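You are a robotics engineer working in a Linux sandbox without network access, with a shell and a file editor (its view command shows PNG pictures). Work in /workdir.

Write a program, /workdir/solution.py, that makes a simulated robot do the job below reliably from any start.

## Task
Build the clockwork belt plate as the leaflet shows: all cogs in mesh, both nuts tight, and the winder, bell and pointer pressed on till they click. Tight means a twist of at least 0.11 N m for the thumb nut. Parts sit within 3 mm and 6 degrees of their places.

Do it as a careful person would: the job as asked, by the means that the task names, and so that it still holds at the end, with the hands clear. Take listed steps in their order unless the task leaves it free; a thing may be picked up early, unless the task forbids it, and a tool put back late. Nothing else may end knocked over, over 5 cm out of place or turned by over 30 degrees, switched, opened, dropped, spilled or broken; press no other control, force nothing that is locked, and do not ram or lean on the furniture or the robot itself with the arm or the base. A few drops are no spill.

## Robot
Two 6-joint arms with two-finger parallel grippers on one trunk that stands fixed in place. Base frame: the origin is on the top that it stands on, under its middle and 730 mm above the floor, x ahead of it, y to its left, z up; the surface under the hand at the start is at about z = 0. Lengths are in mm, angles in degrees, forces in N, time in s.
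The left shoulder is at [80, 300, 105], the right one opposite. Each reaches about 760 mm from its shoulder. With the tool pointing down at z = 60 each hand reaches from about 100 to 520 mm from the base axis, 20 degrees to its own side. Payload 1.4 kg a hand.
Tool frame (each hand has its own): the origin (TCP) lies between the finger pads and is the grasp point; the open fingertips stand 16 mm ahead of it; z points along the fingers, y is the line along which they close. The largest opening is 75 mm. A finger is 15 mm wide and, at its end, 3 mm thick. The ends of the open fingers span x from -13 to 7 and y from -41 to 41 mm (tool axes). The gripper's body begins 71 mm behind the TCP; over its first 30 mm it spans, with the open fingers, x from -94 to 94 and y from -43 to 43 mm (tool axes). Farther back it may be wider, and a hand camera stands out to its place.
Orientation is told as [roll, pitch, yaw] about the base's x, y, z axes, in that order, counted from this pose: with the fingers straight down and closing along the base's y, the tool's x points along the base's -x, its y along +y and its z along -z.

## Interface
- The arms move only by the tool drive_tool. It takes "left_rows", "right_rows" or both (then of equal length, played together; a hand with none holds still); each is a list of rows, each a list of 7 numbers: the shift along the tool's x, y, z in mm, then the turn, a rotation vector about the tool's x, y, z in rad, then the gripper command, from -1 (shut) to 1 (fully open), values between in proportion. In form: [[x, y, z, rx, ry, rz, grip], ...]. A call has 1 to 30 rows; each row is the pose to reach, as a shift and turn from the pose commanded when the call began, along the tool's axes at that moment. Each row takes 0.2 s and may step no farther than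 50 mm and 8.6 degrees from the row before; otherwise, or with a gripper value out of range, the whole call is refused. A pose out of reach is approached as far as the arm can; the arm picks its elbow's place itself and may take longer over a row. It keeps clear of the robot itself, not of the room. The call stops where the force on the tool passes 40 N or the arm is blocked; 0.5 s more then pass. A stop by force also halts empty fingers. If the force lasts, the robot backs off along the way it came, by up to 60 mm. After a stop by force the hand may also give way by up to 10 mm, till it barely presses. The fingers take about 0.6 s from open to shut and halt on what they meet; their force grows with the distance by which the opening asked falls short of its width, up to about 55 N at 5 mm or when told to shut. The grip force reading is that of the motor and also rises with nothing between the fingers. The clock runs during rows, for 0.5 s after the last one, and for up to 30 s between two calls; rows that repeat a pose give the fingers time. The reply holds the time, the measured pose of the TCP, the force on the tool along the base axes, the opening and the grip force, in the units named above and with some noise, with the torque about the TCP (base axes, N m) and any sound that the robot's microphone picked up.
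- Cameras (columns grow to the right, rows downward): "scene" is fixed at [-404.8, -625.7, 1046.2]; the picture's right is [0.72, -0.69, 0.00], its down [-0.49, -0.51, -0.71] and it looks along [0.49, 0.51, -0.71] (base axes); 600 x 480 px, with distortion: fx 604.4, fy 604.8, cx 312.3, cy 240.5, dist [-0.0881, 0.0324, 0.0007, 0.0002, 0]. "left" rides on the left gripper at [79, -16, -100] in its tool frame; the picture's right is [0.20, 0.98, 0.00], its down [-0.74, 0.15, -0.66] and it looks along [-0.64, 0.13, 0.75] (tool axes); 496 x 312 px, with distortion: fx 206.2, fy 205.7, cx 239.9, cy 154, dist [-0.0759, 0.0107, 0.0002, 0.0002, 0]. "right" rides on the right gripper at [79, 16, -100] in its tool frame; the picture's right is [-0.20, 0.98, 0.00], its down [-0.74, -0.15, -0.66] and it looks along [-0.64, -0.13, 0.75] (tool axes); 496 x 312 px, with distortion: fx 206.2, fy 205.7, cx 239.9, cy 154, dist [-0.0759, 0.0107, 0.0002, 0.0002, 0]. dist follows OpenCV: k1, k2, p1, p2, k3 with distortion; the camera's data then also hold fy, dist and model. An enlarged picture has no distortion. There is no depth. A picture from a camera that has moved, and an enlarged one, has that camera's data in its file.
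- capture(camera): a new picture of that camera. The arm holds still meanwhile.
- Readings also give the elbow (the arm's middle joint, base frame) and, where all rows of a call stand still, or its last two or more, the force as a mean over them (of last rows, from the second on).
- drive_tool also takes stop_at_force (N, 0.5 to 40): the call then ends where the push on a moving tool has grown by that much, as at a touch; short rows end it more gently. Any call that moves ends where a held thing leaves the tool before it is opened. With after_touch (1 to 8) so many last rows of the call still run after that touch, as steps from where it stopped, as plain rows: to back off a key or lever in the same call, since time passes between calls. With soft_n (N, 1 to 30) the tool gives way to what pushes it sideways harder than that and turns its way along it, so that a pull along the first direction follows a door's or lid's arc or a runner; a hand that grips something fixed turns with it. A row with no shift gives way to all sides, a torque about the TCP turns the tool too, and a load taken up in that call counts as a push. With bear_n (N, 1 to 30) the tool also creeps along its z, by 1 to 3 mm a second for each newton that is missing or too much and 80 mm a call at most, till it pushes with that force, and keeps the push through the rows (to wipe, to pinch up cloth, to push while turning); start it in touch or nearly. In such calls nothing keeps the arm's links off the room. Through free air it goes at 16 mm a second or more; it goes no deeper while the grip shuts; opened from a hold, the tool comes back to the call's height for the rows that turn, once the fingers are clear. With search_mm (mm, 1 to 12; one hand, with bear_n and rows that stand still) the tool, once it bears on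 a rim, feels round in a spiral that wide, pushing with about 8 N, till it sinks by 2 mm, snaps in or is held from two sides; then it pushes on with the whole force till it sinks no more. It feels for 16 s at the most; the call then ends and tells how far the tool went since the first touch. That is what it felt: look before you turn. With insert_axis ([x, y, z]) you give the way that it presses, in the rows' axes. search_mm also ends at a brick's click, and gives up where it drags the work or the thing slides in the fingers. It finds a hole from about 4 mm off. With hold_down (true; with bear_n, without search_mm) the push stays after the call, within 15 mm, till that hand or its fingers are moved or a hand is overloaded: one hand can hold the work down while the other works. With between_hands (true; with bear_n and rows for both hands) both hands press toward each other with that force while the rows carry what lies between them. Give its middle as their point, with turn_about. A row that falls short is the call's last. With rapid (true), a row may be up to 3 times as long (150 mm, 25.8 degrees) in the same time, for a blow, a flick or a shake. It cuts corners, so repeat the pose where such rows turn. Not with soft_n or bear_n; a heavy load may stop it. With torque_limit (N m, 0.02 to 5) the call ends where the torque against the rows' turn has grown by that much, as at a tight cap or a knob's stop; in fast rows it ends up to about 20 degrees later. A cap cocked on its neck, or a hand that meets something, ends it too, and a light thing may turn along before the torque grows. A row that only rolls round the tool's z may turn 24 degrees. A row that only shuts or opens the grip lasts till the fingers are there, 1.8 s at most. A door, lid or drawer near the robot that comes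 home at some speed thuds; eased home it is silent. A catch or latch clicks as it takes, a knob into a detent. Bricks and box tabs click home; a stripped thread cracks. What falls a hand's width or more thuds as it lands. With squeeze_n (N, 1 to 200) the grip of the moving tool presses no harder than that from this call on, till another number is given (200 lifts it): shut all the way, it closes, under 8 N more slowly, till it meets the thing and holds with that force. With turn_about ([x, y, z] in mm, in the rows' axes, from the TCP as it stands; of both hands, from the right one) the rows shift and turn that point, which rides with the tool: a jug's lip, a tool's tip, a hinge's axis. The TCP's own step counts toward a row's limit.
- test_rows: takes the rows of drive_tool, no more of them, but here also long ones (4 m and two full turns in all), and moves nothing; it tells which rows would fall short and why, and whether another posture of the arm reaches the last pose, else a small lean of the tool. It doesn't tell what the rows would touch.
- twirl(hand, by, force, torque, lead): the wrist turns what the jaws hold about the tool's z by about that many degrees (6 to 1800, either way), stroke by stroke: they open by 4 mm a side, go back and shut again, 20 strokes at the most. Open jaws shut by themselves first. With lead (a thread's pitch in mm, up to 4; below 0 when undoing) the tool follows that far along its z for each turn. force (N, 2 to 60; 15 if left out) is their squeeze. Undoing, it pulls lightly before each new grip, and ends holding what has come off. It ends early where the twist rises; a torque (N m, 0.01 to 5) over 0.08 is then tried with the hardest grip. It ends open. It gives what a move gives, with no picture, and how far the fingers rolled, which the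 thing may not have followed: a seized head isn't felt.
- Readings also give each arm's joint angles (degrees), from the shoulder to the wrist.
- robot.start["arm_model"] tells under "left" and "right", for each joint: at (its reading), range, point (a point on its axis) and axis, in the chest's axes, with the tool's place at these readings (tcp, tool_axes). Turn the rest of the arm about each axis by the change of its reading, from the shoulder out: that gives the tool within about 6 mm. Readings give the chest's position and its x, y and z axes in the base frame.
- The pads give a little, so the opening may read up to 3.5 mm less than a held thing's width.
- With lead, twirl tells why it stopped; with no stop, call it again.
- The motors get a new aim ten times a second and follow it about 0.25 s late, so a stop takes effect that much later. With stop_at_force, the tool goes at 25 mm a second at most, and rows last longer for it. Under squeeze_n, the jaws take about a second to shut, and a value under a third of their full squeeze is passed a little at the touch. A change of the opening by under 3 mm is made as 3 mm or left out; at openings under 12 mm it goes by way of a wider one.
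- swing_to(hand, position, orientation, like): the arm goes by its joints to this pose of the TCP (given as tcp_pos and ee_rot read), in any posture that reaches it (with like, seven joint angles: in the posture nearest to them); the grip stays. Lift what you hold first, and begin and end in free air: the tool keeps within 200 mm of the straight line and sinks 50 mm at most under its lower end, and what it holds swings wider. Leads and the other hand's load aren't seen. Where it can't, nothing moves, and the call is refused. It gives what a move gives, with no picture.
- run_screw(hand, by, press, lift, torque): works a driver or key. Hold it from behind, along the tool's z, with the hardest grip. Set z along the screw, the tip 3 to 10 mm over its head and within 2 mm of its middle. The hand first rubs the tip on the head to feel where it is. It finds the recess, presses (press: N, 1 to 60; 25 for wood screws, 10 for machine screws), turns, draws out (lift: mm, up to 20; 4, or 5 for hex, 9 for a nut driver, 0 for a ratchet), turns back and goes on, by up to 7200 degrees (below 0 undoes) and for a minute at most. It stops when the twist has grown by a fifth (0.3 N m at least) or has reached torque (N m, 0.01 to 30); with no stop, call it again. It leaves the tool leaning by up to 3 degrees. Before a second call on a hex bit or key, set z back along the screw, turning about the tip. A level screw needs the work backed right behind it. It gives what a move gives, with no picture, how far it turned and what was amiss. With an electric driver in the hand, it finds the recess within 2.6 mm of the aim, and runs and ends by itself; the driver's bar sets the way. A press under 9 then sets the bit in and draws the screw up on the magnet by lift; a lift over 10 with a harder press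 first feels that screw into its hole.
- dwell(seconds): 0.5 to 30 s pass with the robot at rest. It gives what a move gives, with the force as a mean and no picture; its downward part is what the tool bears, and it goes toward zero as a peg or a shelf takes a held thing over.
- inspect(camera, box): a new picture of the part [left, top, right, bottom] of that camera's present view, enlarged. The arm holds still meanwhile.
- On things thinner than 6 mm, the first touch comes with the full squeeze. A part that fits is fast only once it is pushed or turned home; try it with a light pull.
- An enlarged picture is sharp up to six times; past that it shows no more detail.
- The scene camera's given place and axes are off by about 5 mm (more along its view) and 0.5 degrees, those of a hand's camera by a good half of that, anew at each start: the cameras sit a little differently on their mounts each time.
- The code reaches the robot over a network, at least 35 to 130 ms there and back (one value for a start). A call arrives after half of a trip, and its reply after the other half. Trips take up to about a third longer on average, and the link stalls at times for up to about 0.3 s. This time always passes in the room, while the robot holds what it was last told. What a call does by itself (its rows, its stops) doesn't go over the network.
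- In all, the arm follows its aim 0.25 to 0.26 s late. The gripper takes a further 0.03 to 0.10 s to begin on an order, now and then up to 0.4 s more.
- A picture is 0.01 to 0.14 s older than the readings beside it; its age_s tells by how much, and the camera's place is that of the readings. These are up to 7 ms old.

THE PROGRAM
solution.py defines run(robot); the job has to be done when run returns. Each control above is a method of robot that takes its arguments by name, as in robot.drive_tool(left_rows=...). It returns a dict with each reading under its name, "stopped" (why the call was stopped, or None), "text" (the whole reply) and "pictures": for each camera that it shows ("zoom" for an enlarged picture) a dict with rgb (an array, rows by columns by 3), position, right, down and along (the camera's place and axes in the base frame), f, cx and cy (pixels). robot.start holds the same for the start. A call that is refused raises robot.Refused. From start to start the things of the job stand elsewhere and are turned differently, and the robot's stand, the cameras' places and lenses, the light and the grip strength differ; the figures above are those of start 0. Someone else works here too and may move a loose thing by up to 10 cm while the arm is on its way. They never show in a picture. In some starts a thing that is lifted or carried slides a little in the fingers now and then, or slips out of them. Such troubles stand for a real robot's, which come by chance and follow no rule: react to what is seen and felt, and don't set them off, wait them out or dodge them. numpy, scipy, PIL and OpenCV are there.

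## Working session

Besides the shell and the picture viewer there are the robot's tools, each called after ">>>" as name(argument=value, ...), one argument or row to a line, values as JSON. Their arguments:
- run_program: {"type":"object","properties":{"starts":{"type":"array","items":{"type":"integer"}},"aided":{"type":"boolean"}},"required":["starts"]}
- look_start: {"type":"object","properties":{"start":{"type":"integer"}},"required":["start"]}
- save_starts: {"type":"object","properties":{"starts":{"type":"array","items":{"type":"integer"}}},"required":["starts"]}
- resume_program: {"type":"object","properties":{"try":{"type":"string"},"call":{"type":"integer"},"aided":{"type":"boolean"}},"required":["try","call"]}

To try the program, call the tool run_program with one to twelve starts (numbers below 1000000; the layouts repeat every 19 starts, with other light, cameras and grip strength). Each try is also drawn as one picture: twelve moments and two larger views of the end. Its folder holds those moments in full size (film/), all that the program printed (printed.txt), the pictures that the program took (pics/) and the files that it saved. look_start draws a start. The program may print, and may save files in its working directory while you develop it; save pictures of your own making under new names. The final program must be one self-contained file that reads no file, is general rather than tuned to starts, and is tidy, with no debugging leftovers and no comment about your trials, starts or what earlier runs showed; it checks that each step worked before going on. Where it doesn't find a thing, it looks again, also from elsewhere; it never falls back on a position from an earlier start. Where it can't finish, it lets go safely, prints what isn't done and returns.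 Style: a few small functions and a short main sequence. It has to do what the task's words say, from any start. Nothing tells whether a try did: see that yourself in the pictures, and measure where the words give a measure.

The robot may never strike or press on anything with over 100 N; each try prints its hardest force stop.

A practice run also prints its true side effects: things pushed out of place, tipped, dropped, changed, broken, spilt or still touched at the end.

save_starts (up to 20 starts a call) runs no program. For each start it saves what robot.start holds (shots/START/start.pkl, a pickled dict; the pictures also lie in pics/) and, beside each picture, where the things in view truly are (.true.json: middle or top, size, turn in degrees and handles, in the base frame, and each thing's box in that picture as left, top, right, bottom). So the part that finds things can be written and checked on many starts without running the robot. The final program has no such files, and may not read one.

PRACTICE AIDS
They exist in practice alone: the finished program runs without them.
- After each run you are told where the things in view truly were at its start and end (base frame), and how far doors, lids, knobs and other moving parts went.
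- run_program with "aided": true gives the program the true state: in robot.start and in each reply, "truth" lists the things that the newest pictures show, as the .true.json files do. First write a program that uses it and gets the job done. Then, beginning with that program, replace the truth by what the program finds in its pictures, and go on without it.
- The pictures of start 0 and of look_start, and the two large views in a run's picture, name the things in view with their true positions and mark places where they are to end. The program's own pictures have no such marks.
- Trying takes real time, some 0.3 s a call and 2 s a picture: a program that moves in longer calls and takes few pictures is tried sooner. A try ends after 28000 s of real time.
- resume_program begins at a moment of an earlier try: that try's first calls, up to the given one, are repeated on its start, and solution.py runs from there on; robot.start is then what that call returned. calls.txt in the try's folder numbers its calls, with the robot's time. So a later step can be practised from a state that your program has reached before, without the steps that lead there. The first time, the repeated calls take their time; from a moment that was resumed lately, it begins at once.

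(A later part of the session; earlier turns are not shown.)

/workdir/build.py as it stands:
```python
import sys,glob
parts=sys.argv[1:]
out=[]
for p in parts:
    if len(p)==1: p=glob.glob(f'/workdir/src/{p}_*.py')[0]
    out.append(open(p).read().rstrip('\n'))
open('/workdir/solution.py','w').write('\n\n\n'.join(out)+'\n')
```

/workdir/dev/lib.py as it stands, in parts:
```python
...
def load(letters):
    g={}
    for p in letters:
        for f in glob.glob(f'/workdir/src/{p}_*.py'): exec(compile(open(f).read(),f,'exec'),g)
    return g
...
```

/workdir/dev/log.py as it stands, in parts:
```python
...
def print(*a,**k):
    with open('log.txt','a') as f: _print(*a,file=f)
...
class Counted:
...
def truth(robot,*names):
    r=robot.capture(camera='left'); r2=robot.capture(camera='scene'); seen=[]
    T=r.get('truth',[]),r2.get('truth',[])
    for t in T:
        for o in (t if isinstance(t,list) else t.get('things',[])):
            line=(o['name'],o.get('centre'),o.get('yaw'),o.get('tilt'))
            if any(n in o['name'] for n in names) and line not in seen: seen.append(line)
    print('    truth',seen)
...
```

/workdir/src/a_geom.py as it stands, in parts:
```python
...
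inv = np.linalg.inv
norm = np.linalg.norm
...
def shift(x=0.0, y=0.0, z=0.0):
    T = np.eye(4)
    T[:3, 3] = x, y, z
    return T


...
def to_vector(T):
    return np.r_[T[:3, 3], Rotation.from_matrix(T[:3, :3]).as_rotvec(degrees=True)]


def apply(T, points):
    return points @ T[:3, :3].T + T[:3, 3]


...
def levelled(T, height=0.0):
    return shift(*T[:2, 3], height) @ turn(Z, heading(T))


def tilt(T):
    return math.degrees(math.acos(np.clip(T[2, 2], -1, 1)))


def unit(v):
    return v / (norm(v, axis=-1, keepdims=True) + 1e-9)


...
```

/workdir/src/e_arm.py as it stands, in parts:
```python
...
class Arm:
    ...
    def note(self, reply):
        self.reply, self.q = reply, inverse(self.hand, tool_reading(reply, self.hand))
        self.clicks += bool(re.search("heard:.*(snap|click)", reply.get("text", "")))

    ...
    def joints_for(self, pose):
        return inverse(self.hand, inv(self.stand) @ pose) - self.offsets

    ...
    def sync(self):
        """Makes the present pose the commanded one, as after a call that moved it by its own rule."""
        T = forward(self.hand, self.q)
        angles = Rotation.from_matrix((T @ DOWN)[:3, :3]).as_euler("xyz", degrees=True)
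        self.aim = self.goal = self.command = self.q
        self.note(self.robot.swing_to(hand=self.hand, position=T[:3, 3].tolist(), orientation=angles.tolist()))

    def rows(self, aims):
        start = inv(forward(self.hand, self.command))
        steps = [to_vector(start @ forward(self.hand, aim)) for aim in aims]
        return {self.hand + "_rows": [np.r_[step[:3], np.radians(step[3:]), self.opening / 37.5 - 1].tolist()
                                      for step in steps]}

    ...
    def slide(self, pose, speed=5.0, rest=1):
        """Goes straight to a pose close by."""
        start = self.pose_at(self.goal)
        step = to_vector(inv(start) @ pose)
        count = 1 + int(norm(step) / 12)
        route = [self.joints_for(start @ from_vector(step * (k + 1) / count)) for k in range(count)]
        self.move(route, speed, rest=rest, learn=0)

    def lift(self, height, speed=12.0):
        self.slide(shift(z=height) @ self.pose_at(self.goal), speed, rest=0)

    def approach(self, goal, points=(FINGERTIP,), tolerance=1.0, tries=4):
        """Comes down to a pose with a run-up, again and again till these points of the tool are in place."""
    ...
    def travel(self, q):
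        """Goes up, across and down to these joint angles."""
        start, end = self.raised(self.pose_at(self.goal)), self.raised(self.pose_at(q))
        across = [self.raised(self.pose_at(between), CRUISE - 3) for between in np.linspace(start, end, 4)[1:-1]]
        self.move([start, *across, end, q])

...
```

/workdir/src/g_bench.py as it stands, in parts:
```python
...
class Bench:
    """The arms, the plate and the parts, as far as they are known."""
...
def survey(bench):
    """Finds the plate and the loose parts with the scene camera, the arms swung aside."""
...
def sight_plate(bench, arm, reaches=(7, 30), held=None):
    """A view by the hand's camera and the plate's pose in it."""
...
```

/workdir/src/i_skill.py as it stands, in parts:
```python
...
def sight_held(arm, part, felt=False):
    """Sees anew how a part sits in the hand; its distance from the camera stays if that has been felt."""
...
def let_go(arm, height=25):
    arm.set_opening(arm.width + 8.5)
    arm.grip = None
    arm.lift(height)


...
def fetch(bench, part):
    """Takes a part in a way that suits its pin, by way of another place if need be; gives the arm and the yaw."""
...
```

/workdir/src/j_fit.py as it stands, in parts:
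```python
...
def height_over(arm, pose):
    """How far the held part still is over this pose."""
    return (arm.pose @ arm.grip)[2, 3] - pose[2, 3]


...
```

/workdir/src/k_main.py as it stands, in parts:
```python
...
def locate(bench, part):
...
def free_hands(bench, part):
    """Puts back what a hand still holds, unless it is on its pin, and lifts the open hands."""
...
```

```bash
cd /workdir && cp -r src src_old3 && cat > dev/x4.py <<'EOF'
def on_axis(view, pose, home, part):
    middle = apply(pose, part.height / 2 * Z)
    sight = unit(middle - view.eye)
    A = np.column_stack([Z, -sight]); b = middle - apply(home, part.height / 2 * Z)
    (h, t), *_ = np.linalg.lstsq(A, b)
    return np.r_[part.drop - h, t, norm(A @ [h, t] - b), tilt(inv(home) @ pose)]
def trial(bench, arm, part, yaw, offset, bear, width):
    arm.approach(shift(z=part.drop + 6) @ bench.plate @ part.home(yaw) @ inv(arm.grip), tries=1)
    sight_held(arm, part)
    view, plate = sight_plate(bench, arm, held=part)
    bench.plate = levelled(plate)
    home = plate @ part.home(yaw)
    sight = unit((home - view.pose)[:3, 3] * [1, 1, 0])
    aim = shift(*offset @ np.array([sight, np.cross(Z, sight)])) @ home
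    goal = shift(z=part.drop) @ aim @ inv(arm.grip)
    arm.approach(shift(z=3.5) @ goal, [arm.grip[:3, 3]], 1.0, 2)
    arm.slide(shift(z=-3) @ goal, speed=3)
    d0, t0, p0 = part.drop - height_over(arm, home), bench.robot.t, arm.pose
    axis = inv(arm.pose)[:3, :3] @ -Z
    arm.note(bench.robot.drive_tool(**arm.rows([arm.command] * 3), bear_n=bear, search_mm=width, insert_axis=axis.tolist()))
    f = arm.reply[arm.hand + '_force']; d1 = part.drop - height_over(arm, home); t1 = bench.robot.t
    moved = to_vector(inv(p0) @ arm.pose); moved[:3] = (arm.pose - p0)[:3, 3]
    arm.sync()
    try:
        sight_held(arm, part); view, plate2 = sight_plate(bench, arm, held=part)
        vis = on_axis(view, arm.pose @ arm.grip, plate2 @ part.home(yaw), part)
    except Trouble as e: vis = e
    print('TRIAL', part.name, offset, bear, width, 'depth %.1f -> %.1f of %.1f in %.1f s' % (d0, d1, part.drop, t1 - t0), 'moved', moved, 'F', f, 'vis', vis)
    truth(bench.robot, part.name, 'plate')
    return d1
def run(robot):
    import traceback
    bench = Bench(Counted(robot)); survey(bench)
    truth(bench.robot, 'plate')
    key = int(round(bench.plate[1, 3] / 50)), int(sum(robot.start['pictures']['scene']['position'])) % 2
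    plan = PLAN[LAYOUT(robot)]
    for i, offs in plan:
        part = bench.parts[i]
        try:
            locate(bench, part)
            arm, yaw = fetch(bench, part)
            arm.travel(arm.joints_for(shift(z=part.drop + 12) @ bench.plate @ part.home(yaw) @ inv(arm.grip)))
            for k, o in enumerate(offs):
                d = trial(bench, arm, part, yaw, o, 4, 5)
                if arm.clicks: break
                if k < len(offs) - 1: arm.lift(max(d, 0) + 15)
            part.yaw = yaw; arm.clicks = 0
            let_go(arm, part.drop + 10); part.fitted = part.kind != 'nut'
        except Exception:
            print('FAILED', part.name, traceback.format_exc()[-600:]); free_hands(bench, part)
OF = [(0, 0), (2.5, 0), (-2.5, 0), (0, 3), (0, 0)]
def LAYOUT(robot):
    return int(abs(robot.start['pictures']['scene']['position'][0]) * 10) % 4
PLAN = [[(7, OF), (10, [(2, 0)]), (14, OF)], [(12, OF), (0, OF)], [(1, OF), (13, OF), (11, [(-2, 0)])], [(9, OF), (14, OF)]]
EOF
python3 build.py src/*.py dev/log.py dev/x4.py && python3 - <<'EOF'
import pickle
for n in range(19):
    s=pickle.load(open(f'/workdir/shots/{n}/start.pkl','rb')); print(n,int(abs(s['pictures']['scene']['position'][0])*10)%4,end=' | ')
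EOF
```

```text
0 0 | 1 0 | 2 2 | 3 0 | 4 2 | 5 0 | 6 1 | 7 0 | 8 2 | 9 2 | 10 0 | 11 0 | 12 3 | 13 3 | 14 2 | 15 3 | 16 3 | 17 0 | 18 1 | 
```

>>> run_program(
  starts=[0,1,6,18,4,9,15,16],
  aided=true,
)

```text
start 0: the program ran to its end; ended at 436 s after 226 calls; force stops 0; side effects: none; picture: runs/027_start0/film.png
truly, at the start (base frame, mm): belt plate middle [317.0, 50.0, 36.0], turned -90.0 degrees; large gold cog middle [346.0, -292.0, 18.0], turned 28.0 degrees; copper double cog middle [344.0, -144.0, 22.0], turned -35.0 degrees; middle silver cog middle [112.0, 117.0, 8.0], turned 74.0 degrees; gold double cog middle [345.0, 215.0, 22.0], turned 92.0 degrees; single copper cog middle [453.0, 315.0, 18.0], turned -167.0 degrees; small silver cog middle [462.0, -240.0, 18.0], turned -97.0 degrees; cream collar middle [498.0, 238.0, 14.0], turned -21.0 degrees; bridge bar middle [455.0, 50.0, 22.0], turned -90.0 degrees; black pillar middle [275.0, 367.0, 23.0], turned -168.0 degrees; black pillar middle [486.0, 40.0, 23.0], turned -126.0 degrees; thumb nut middle [498.0, 175.0, 16.0], turned 14.0 degrees; thumb nut middle [103.0, -144.0, 7.0], turned -120.0 degrees; silver bell middle [252.0, 321.0, 18.0], turned 29.0 degrees; red pointer middle [485.0, -161.0, 16.0], turned 117.0 degrees; green project board middle [370.0, 50.0, 10.0], turned -90.0 degrees
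truly, at the end (base frame, mm): belt plate middle [321.0, 47.0, 36.0], turned -92.0 degrees; large gold cog middle [346.0, -292.0, 18.0], turned 28.0 degrees; copper double cog middle [344.0, -144.0, 22.0], turned -35.0 degrees; middle silver cog middle [112.0, 117.0, 8.0], turned 74.0 degrees; gold double cog middle [345.0, 215.0, 22.0], turned 92.0 degrees; single copper cog middle [453.0, 315.0, 18.0], turned -167.0 degrees; small silver cog middle [462.0, -240.0, 18.0], turned -98.0 degrees; cream collar middle [498.0, 238.0, 14.0], turned -21.0 degrees; bridge bar middle [455.0, 50.0, 22.0], turned -90.0 degrees; black pillar middle [275.0, 367.0, 23.0], turned -168.0 degrees; black pillar middle [357.0, 131.0, 33.0], turned -119.0 degrees; thumb nut middle [103.0, -144.0, 7.0], turned -120.0 degrees; butterfly winder middle [227.0, -216.0, 14.0], turned -142.0 degrees; silver bell middle [252.0, 321.0, 18.0], turned 29.0 degrees; red pointer middle [302.0, -38.0, 46.0], turned -92.0 degrees; green project board middle [370.0, 50.0, 10.0], turned -90.0 degrees

start 1: the program ran to its end; ended at 400 s after 210 calls; force stops 0; side effects: none; picture: runs/027_start1/film.png
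truly, at the start (base frame, mm): belt plate middle [317.0, 50.0, 36.0], turned -90.0 degrees; large gold cog middle [368.0, -271.0, 18.0], turned 162.0 degrees; copper double cog middle [401.0, -140.0, 22.0], turned 106.0 degrees; middle silver cog middle [206.0, 233.0, 17.0], turned 135.0 degrees; gold double cog middle [282.0, 268.0, 22.0], turned -75.0 degrees; single copper cog middle [373.0, 346.0, 18.0], turned -130.0 degrees; small silver cog middle [184.0, -156.0, 9.0], turned -37.0 degrees; cream collar middle [253.0, 364.0, 14.0], turned -15.0 degrees; bridge bar middle [455.0, 50.0, 22.0], turned -90.0 degrees; black pillar middle [467.0, 318.0, 23.0], turned 142.0 degrees; black pillar middle [493.0, -198.0, 23.0], turned -63.0 degrees; thumb nut middle [507.0, 250.0, 16.0], turned 25.0 degrees; thumb nut middle [285.0, -269.0, 16.0], turned 91.0 degrees; butterfly winder middle [481.0, -152.0, 14.0], turned 108.0 degrees; silver bell middle [504.0, 146.0, 18.0], turned -32.0 degrees; red pointer middle [411.0, -40.0, 16.0], turned 134.0 degrees
truly, at the end (base frame, mm): belt plate middle [320.0, 46.0, 36.0], turned -92.0 degrees; large gold cog middle [368.0, -271.0, 18.0], turned 162.0 degrees; copper double cog middle [401.0, -140.0, 22.0], turned 107.0 degrees; middle silver cog middle [206.0, 233.0, 17.0], turned 135.0 degrees; gold double cog middle [282.0, 268.0, 22.0], turned -75.0 degrees; single copper cog middle [373.0, 346.0, 18.0], turned -130.0 degrees; small silver cog middle [184.0, -156.0, 9.0], turned -37.0 degrees; cream collar middle [253.0, 364.0, 14.0], turned -15.0 degrees; bridge bar middle [455.0, 50.0, 22.0], turned -90.0 degrees; black pillar middle [356.0, 131.0, 33.0], turned 108.0 degrees; black pillar middle [493.0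, -198.0, 23.0], turned -63.0 degrees; thumb nut middle [507.0, 250.0, 16.0], turned 25.0 degrees; butterfly winder middle [481.0, -152.0, 14.0], turned 108.0 degrees; silver bell middle [504.0, 146.0, 18.0], turned -32.0 degrees; red pointer middle [301.0, -39.0, 46.0], turned -88.0 degrees; green project board middle [370.0, 50.0, 10.0], turned -90.0 degrees

start 6: the program ran to its end; ended at 474 s after 255 calls; force stops 0; side effects: none; picture: runs/027_start6/film.png
truly, at the start (base frame, mm): belt plate middle [317.0, -50.0, 36.0], turned -90.0 degrees; large gold cog middle [340.0, -396.0, 18.0], turned 168.0 degrees; copper double cog middle [309.0, -205.0, 22.0], turned -108.0 degrees; middle silver cog middle [106.0, 74.0, 8.0], turned -34.0 degrees; gold double cog middle [345.0, 115.0, 22.0], turned 92.0 degrees; single copper cog middle [276.0, 287.0, 18.0], turned -3.0 degrees; small silver cog middle [253.0, -361.0, 18.0], turned -132.0 degrees; cream collar middle [449.0, 95.0, 14.0], turned -11.0 degrees; bridge bar middle [455.0, -50.0, 22.0], turned -90.0 degrees; black pillar middle [429.0, 172.0, 23.0], turned -15.0 degrees; black pillar middle [374.0, -187.0, 23.0], turned -122.0 degrees; thumb nut middle [447.0, -298.0, 16.0], turned -170.0 degrees; butterfly winder middle [457.0, -209.0, 14.0], turned -156.0 degrees; silver bell middle [509.0, -42.0, 18.0], turned 8.0 degrees; red pointer middle [454.0, -250.0, 16.0], turned 127.0 degrees; green project board middle [370.0, -50.0, 10.0], turned -90.0 degrees
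truly, at the end (base frame, mm): belt plate middle [313.0, -36.0, 36.0], turned -87.0 degrees; large gold cog middle [340.0, -396.0, 18.0], turned 168.0 degrees; copper double cog middle [309.0, -205.0, 22.0], turned -108.0 degrees; middle silver cog middle [106.0, 74.0, 8.0], turned -34.0 degrees; gold double cog middle [345.0, 115.0, 22.0], turned 92.0 degrees; single copper cog middle [276.0, 287.0, 18.0], turned -3.0 degrees; small silver cog middle [253.0, -361.0, 18.0], turned -132.0 degrees; cream collar middle [346.0, -31.0, 25.0], turned -49.0 degrees; bridge bar middle [455.0, -50.0, 22.0], turned -90.0 degrees; black pillar middle [429.0, 172.0, 23.0], turned -15.0 degrees; black pillar middle [374.0, -187.0, 23.0], turned -122.0 degrees; thumb nut middle [233.0, 217.0, 16.0], turned 48.0 degrees; thumb nut middle [447.0, -298.0, 16.0], turned -170.0 degrees; butterfly winder middle [299.0, 17.0, 56.0], turned 82.0 degrees; silver bell middle [509.0, -42.0, 18.0], turned 8.0 degrees; green project board middle [370.0, -50.0, 10.0], turned -90.0 degrees

start 18: the program ran to its end; ended at 433 s after 224 calls; force stops 0; side effects: none; picture: runs/027_start18/film.png
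truly, at the start (base frame, mm): belt plate middle [317.0, 100.0, 36.0], turned -90.0 degrees; large gold cog middle [311.0, -251.0, 18.0], turned -59.0 degrees; copper double cog middle [230.0, -102.0, 22.0], turned -180.0 degrees; middle silver cog middle [227.0, 276.0, 17.0], turned -7.0 degrees; gold double cog middle [345.0, 265.0, 22.0], turned 92.0 degrees; single copper cog middle [458.0, 247.0, 18.0], turned 95.0 degrees; small silver cog middle [412.0, -206.0, 18.0], turned 175.0 degrees; cream collar middle [503.0, -39.0, 14.0], turned -53.0 degrees; bridge bar middle [455.0, 100.0, 22.0], turned -90.0 degrees; black pillar middle [504.0, 367.0, 23.0], turned 64.0 degrees; black pillar middle [493.0, 298.0, 23.0], turned -128.0 degrees; thumb nut middle [228.0, 332.0, 16.0], turned -27.0 degrees; thumb nut middle [458.0, -155.0, 16.0], turned 47.0 degrees; butterfly winder middle [388.0, -84.0, 14.0], turned -150.0 degrees; silver bell middle [446.0, 325.0, 18.0], turned 117.0 degrees; red pointer middle [227.0, -161.0, 16.0], turned -135.0 degrees
truly, at the end (base frame, mm): belt plate middle [315.0, 92.0, 36.0], turned -86.0 degrees; large gold cog middle [311.0, -251.0, 18.0], turned -59.0 degrees; copper double cog middle [230.0, -102.0, 22.0], turned -180.0 degrees; middle silver cog middle [227.0, 276.0, 17.0], turned -7.0 degrees; single copper cog middle [458.0, 247.0, 18.0], turned 95.0 degrees; small silver cog middle [412.0, -206.0, 18.0], turned 175.0 degrees; cream collar middle [361.0, 74.0, 24.0], turned 103.0 degrees; bridge bar middle [455.0, 100.0, 22.0], turned -90.0 degrees; black pillar middle [504.0, 367.0, 23.0], turned 64.0 degrees; black pillar middle [493.0, 298.0, 23.0], turned -128.0 degrees; thumb nut middle [458.0, -155.0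, 16.0], turned 47.0 degrees; butterfly winder middle [299.0, 144.0, 56.0], turned 118.0 degrees; silver bell middle [446.0, 325.0, 18.0], turned 117.0 degrees; red pointer middle [227.0, -161.0, 16.0], turned -135.0 degrees; green project board middle [370.0, 100.0, 10.0], turned -90.0 degrees; clockwork leaflet middle [645.0, 114.0, 133.0], turned -89.0 degrees

start 4: the program ran to its end; ended at 504 s after 268 calls; force stops 0; side effects: none; picture: runs/027_start4/film.png
truly, at the start (base frame, mm): belt plate middle [317.0, 50.0, 36.0], turned -90.0 degrees; large gold cog middle [345.0, -125.0, 18.0], turned 36.0 degrees; copper double cog middle [293.0, -245.0, 22.0], turned 51.0 degrees; middle silver cog middle [265.0, 220.0, 17.0], turned 22.0 degrees; gold double cog middle [345.0, 215.0, 22.0], turned 92.0 degrees; single copper cog middle [342.0, 307.0, 18.0], turned -10.0 degrees; small silver cog middle [176.0, -158.0, 9.0], turned -165.0 degrees; cream collar middle [300.0, 387.0, 14.0], turned -118.0 degrees; bridge bar middle [455.0, 50.0, 22.0], turned -90.0 degrees; black pillar middle [387.0, 372.0, 23.0], turned -63.0 degrees; black pillar middle [484.0, -210.0, 23.0], turned -76.0 degrees; thumb nut middle [494.0, 168.0, 16.0], turned 72.0 degrees; thumb nut middle [513.0, -71.0, 16.0], turned 89.0 degrees; butterfly winder middle [466.0, -70.0, 14.0], turned -15.0 degrees; silver bell middle [502.0, 315.0, 18.0], turned -104.0 degrees; red pointer middle [447.0, -275.0, 16.0], turned 31.0 degrees
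truly, at the end (base frame, mm): belt plate middle [319.0, 52.0, 36.0], turned -90.0 degrees; large gold cog middle [307.0, 106.0, 29.0], turned 63.0 degrees; copper double cog middle [293.0, -245.0, 22.0], turned 51.0 degrees; middle silver cog middle [265.0, 220.0, 17.0], turned 22.0 degrees; gold double cog middle [345.0, 215.0, 22.0], turned 92.0 degrees; single copper cog middle [342.0, 307.0, 18.0], turned -10.0 degrees; cream collar middle [300.0, 387.0, 14.0], turned -118.0 degrees; bridge bar middle [455.0, 50.0, 22.0], turned -90.0 degrees; black pillar middle [387.0, 372.0, 23.0], turned -63.0 degrees; black pillar middle [484.0, -210.0, 23.0], turned -76.0 degrees; thumb nut middle [352.0, -14.0, 64.0], turned 99.0 degrees; butterfly winder middle [467.0, -69.0, 14.0], turned -15.0 degrees; silver bell middle [307.0, 15.0, 49.0], turned -133.0 degrees; red pointer middle [447.0, -275.0, 16.0], turned 31.0 degrees; green project board middle [370.0, 50.0, 10.0], turned -90.0 degrees; clockwork leaflet middle [640.0, 50.0, 133.0], turned -90.0 degrees

start 9: the program ran to its end; ended at 442 s after 267 calls; force stops 0; side effects: none; picture: runs/027_start9/film.png
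truly, at the start (base frame, mm): belt plate middle [317.0, 150.0, 36.0], turned -90.0 degrees; large gold cog middle [345.0, -25.0, 18.0], turned 36.0 degrees; copper double cog middle [233.0, -39.0, 22.0], turned 47.0 degrees; middle silver cog middle [256.0, 341.0, 17.0], turned -35.0 degrees; gold double cog middle [345.0, 315.0, 22.0], turned 92.0 degrees; single copper cog middle [292.0, 454.0, 18.0], turned 45.0 degrees; small silver cog middle [375.0, -157.0, 18.0], turned 167.0 degrees; cream collar middle [424.0, 297.0, 14.0], turned -90.0 degrees; bridge bar middle [455.0, 150.0, 22.0], turned -90.0 degrees; black pillar middle [512.0, 399.0, 23.0], turned 172.0 degrees; black pillar middle [434.0, 40.0, 23.0], turned 2.0 degrees; thumb nut middle [502.0, 274.0, 16.0], turned 45.0 degrees; thumb nut middle [237.0, -155.0, 16.0], turned -1.0 degrees; butterfly winder middle [474.0, -101.0, 14.0], turned -143.0 degrees; silver bell middle [365.0, 474.0, 18.0], turned 1.0 degrees; red pointer middle [495.0, 72.0, 16.0], turned 103.0 degrees
truly, at the end (base frame, mm): belt plate middle [317.0, 149.0, 36.0], turned -90.0 degrees; large gold cog middle [305.0, 203.0, 29.0], turned 62.0 degrees; copper double cog middle [233.0, -39.0, 22.0], turned 47.0 degrees; middle silver cog middle [256.0, 341.0, 17.0], turned -35.0 degrees; gold double cog middle [345.0, 315.0, 22.0], turned 92.0 degrees; single copper cog middle [292.0, 454.0, 18.0], turned 45.0 degrees; small silver cog middle [375.0, -157.0, 18.0], turned 167.0 degrees; cream collar middle [424.0, 297.0, 14.0], turned -90.0 degrees; bridge bar middle [455.0, 150.0, 22.0], turned -90.0 degrees; black pillar middle [434.0, 40.0, 23.0], turned 2.0 degrees; thumb nut middle [351.0, 84.0, 64.0], turned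 5.0 degrees; thumb nut middle [237.0, -155.0, 16.0], turned -1.0 degrees; butterfly winder middle [474.0, -101.0, 14.0], turned -142.0 degrees; silver bell middle [306.0, 112.0, 49.0], turned -61.0 degrees; red pointer middle [495.0, 72.0, 16.0], turned 103.0 degrees; green project board middle [370.0, 150.0, 10.0], turned -90.0 degrees

start 15: the program crashed; ended at 16 s after 19 calls; force stops 0; side effects: none; picture: runs/027_start15/film.png
truly, at the start (base frame, mm): belt plate middle [317.0, -50.0, 36.0], turned -90.0 degrees; large gold cog middle [234.0, -367.0, 18.0], turned 128.0 degrees; copper double cog middle [396.0, -216.0, 22.0], turned 78.0 degrees; middle silver cog middle [118.0, 55.0, 8.0], turned -17.0 degrees; gold double cog middle [345.0, 115.0, 22.0], turned 92.0 degrees; single copper cog middle [242.0, 210.0, 18.0], turned 67.0 degrees; small silver cog middle [410.0, -365.0, 18.0], turned 20.0 degrees; cream collar middle [422.0, 12.0, 14.0], turned 165.0 degrees; bridge bar middle [455.0, -50.0, 22.0], turned -90.0 degrees; black pillar middle [480.0, -241.0, 23.0], turned -171.0 degrees; black pillar middle [508.0, -201.0, 23.0], turned 151.0 degrees; thumb nut middle [240.0, 275.0, 16.0], turned -135.0 degrees; thumb nut middle [313.0, -387.0, 16.0], turned -111.0 degrees; butterfly winder middle [468.0, -317.0, 14.0], turned 152.0 degrees; silver bell middle [441.0, 167.0, 18.0], turned 153.0 degrees; red pointer middle [319.0, -258.0, 16.0], turned -16.0 degrees
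truly, at the end (base frame, mm): belt plate middle [317.0, -50.0, 36.0], turned -90.0 degrees; large gold cog middle [234.0, -367.0, 18.0], turned 128.0 degrees; copper double cog middle [396.0, -216.0, 22.0], turned 78.0 degrees; middle silver cog middle [118.0, 55.0, 8.0], turned -17.0 degrees; gold double cog middle [345.0, 115.0, 22.0], turned 92.0 degrees; single copper cog middle [242.0, 210.0, 18.0], turned 67.0 degrees; small silver cog middle [410.0, -365.0, 18.0], turned 20.0 degrees; cream collar middle [422.0, 12.0, 14.0], turned 165.0 degrees; bridge bar middle [455.0, -50.0, 22.0], turned -90.0 degrees; black pillar middle [480.0, -241.0, 23.0], turned -171.0 degrees; black pillar middle [508.0, -201.0, 23.0], turned 151.0 degrees; thumb nut middle [240.0, 275.0, 16.0], turned -135.0 degrees; thumb nut middle [313.0, -387.0, 16.0], turned -111.0 degrees; butterfly winder middle [468.0, -317.0, 14.0], turned 152.0 degrees; silver bell middle [441.0, 167.0, 18.0], turned 153.0 degrees; red pointer middle [319.0, -258.0, 16.0], turned -16.0 degrees
Traceback (most recent call last):
  File "solution.py", line 1704, in run
    bench = Bench(Counted(robot)); survey(bench)
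                                   ~~~~~~^^^^^^^
  File "solution.py", line 925, in survey
    raise Trouble("the plate is not found")
<run_path>.Trouble: the plate is not found

start 16: the program ran to its end; ended at 435 s after 247 calls; force stops 0; side effects: none; picture: runs/027_start16/film.png
truly, at the start (base frame, mm): belt plate middle [317.0, 50.0, 36.0], turned -90.0 degrees; large gold cog middle [482.0, -213.0, 18.0], turned 15.0 degrees; copper double cog middle [218.0, -140.0, 22.0], turned 33.0 degrees; middle silver cog middle [265.0, 220.0, 17.0], turned 22.0 degrees; gold double cog middle [345.0, 215.0, 22.0], turned 92.0 degrees; single copper cog middle [238.0, 307.0, 18.0], turned 28.0 degrees; small silver cog middle [260.0, -221.0, 18.0], turned 79.0 degrees; cream collar middle [496.0, -20.0, 14.0], turned 176.0 degrees; bridge bar middle [455.0, 50.0, 22.0], turned -90.0 degrees; black pillar middle [507.0, 158.0, 23.0], turned -10.0 degrees; black pillar middle [499.0, 211.0, 23.0], turned 46.0 degrees; thumb nut middle [315.0, 314.0, 16.0], turned 72.0 degrees; thumb nut middle [299.0, -125.0, 16.0], turned 71.0 degrees; butterfly winder middle [276.0, -299.0, 14.0], turned -95.0 degrees; silver bell middle [383.0, 372.0, 18.0], turned -69.0 degrees; red pointer middle [410.0, -220.0, 16.0], turned 93.0 degrees
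truly, at the end (base frame, mm): belt plate middle [319.0, 48.0, 36.0], turned -90.0 degrees; large gold cog middle [482.0, -213.0, 18.0], turned 15.0 degrees; copper double cog middle [218.0, -140.0, 22.0], turned 33.0 degrees; middle silver cog middle [265.0, 220.0, 17.0], turned 22.0 degrees; gold double cog middle [345.0, 215.0, 22.0], turned 92.0 degrees; single copper cog middle [238.0, 307.0, 18.0], turned 28.0 degrees; small silver cog middle [260.0, -221.0, 18.0], turned 79.0 degrees; cream collar middle [496.0, -20.0, 14.0], turned 176.0 degrees; bridge bar middle [351.0, 59.0, 23.0], turned -90.0 degrees; black pillar middle [507.0, 158.0, 23.0], turned -10.0 degrees; black pillar middle [499.0, 211.0, 23.0], turned 46.0 degrees; thumb nut middle [315.0, 314.0, 16.0], turned 72.0 degrees; thumb nut middle [299.0, -125.0, 16.0], turned 71.0 degrees; butterfly winder middle [276.0, -300.0, 14.0], turned -95.0 degrees; silver bell middle [383.0, 372.0, 18.0], turned -69.0 degrees; red pointer middle [303.0, -37.0, 46.0], turned -90.0 degrees
```

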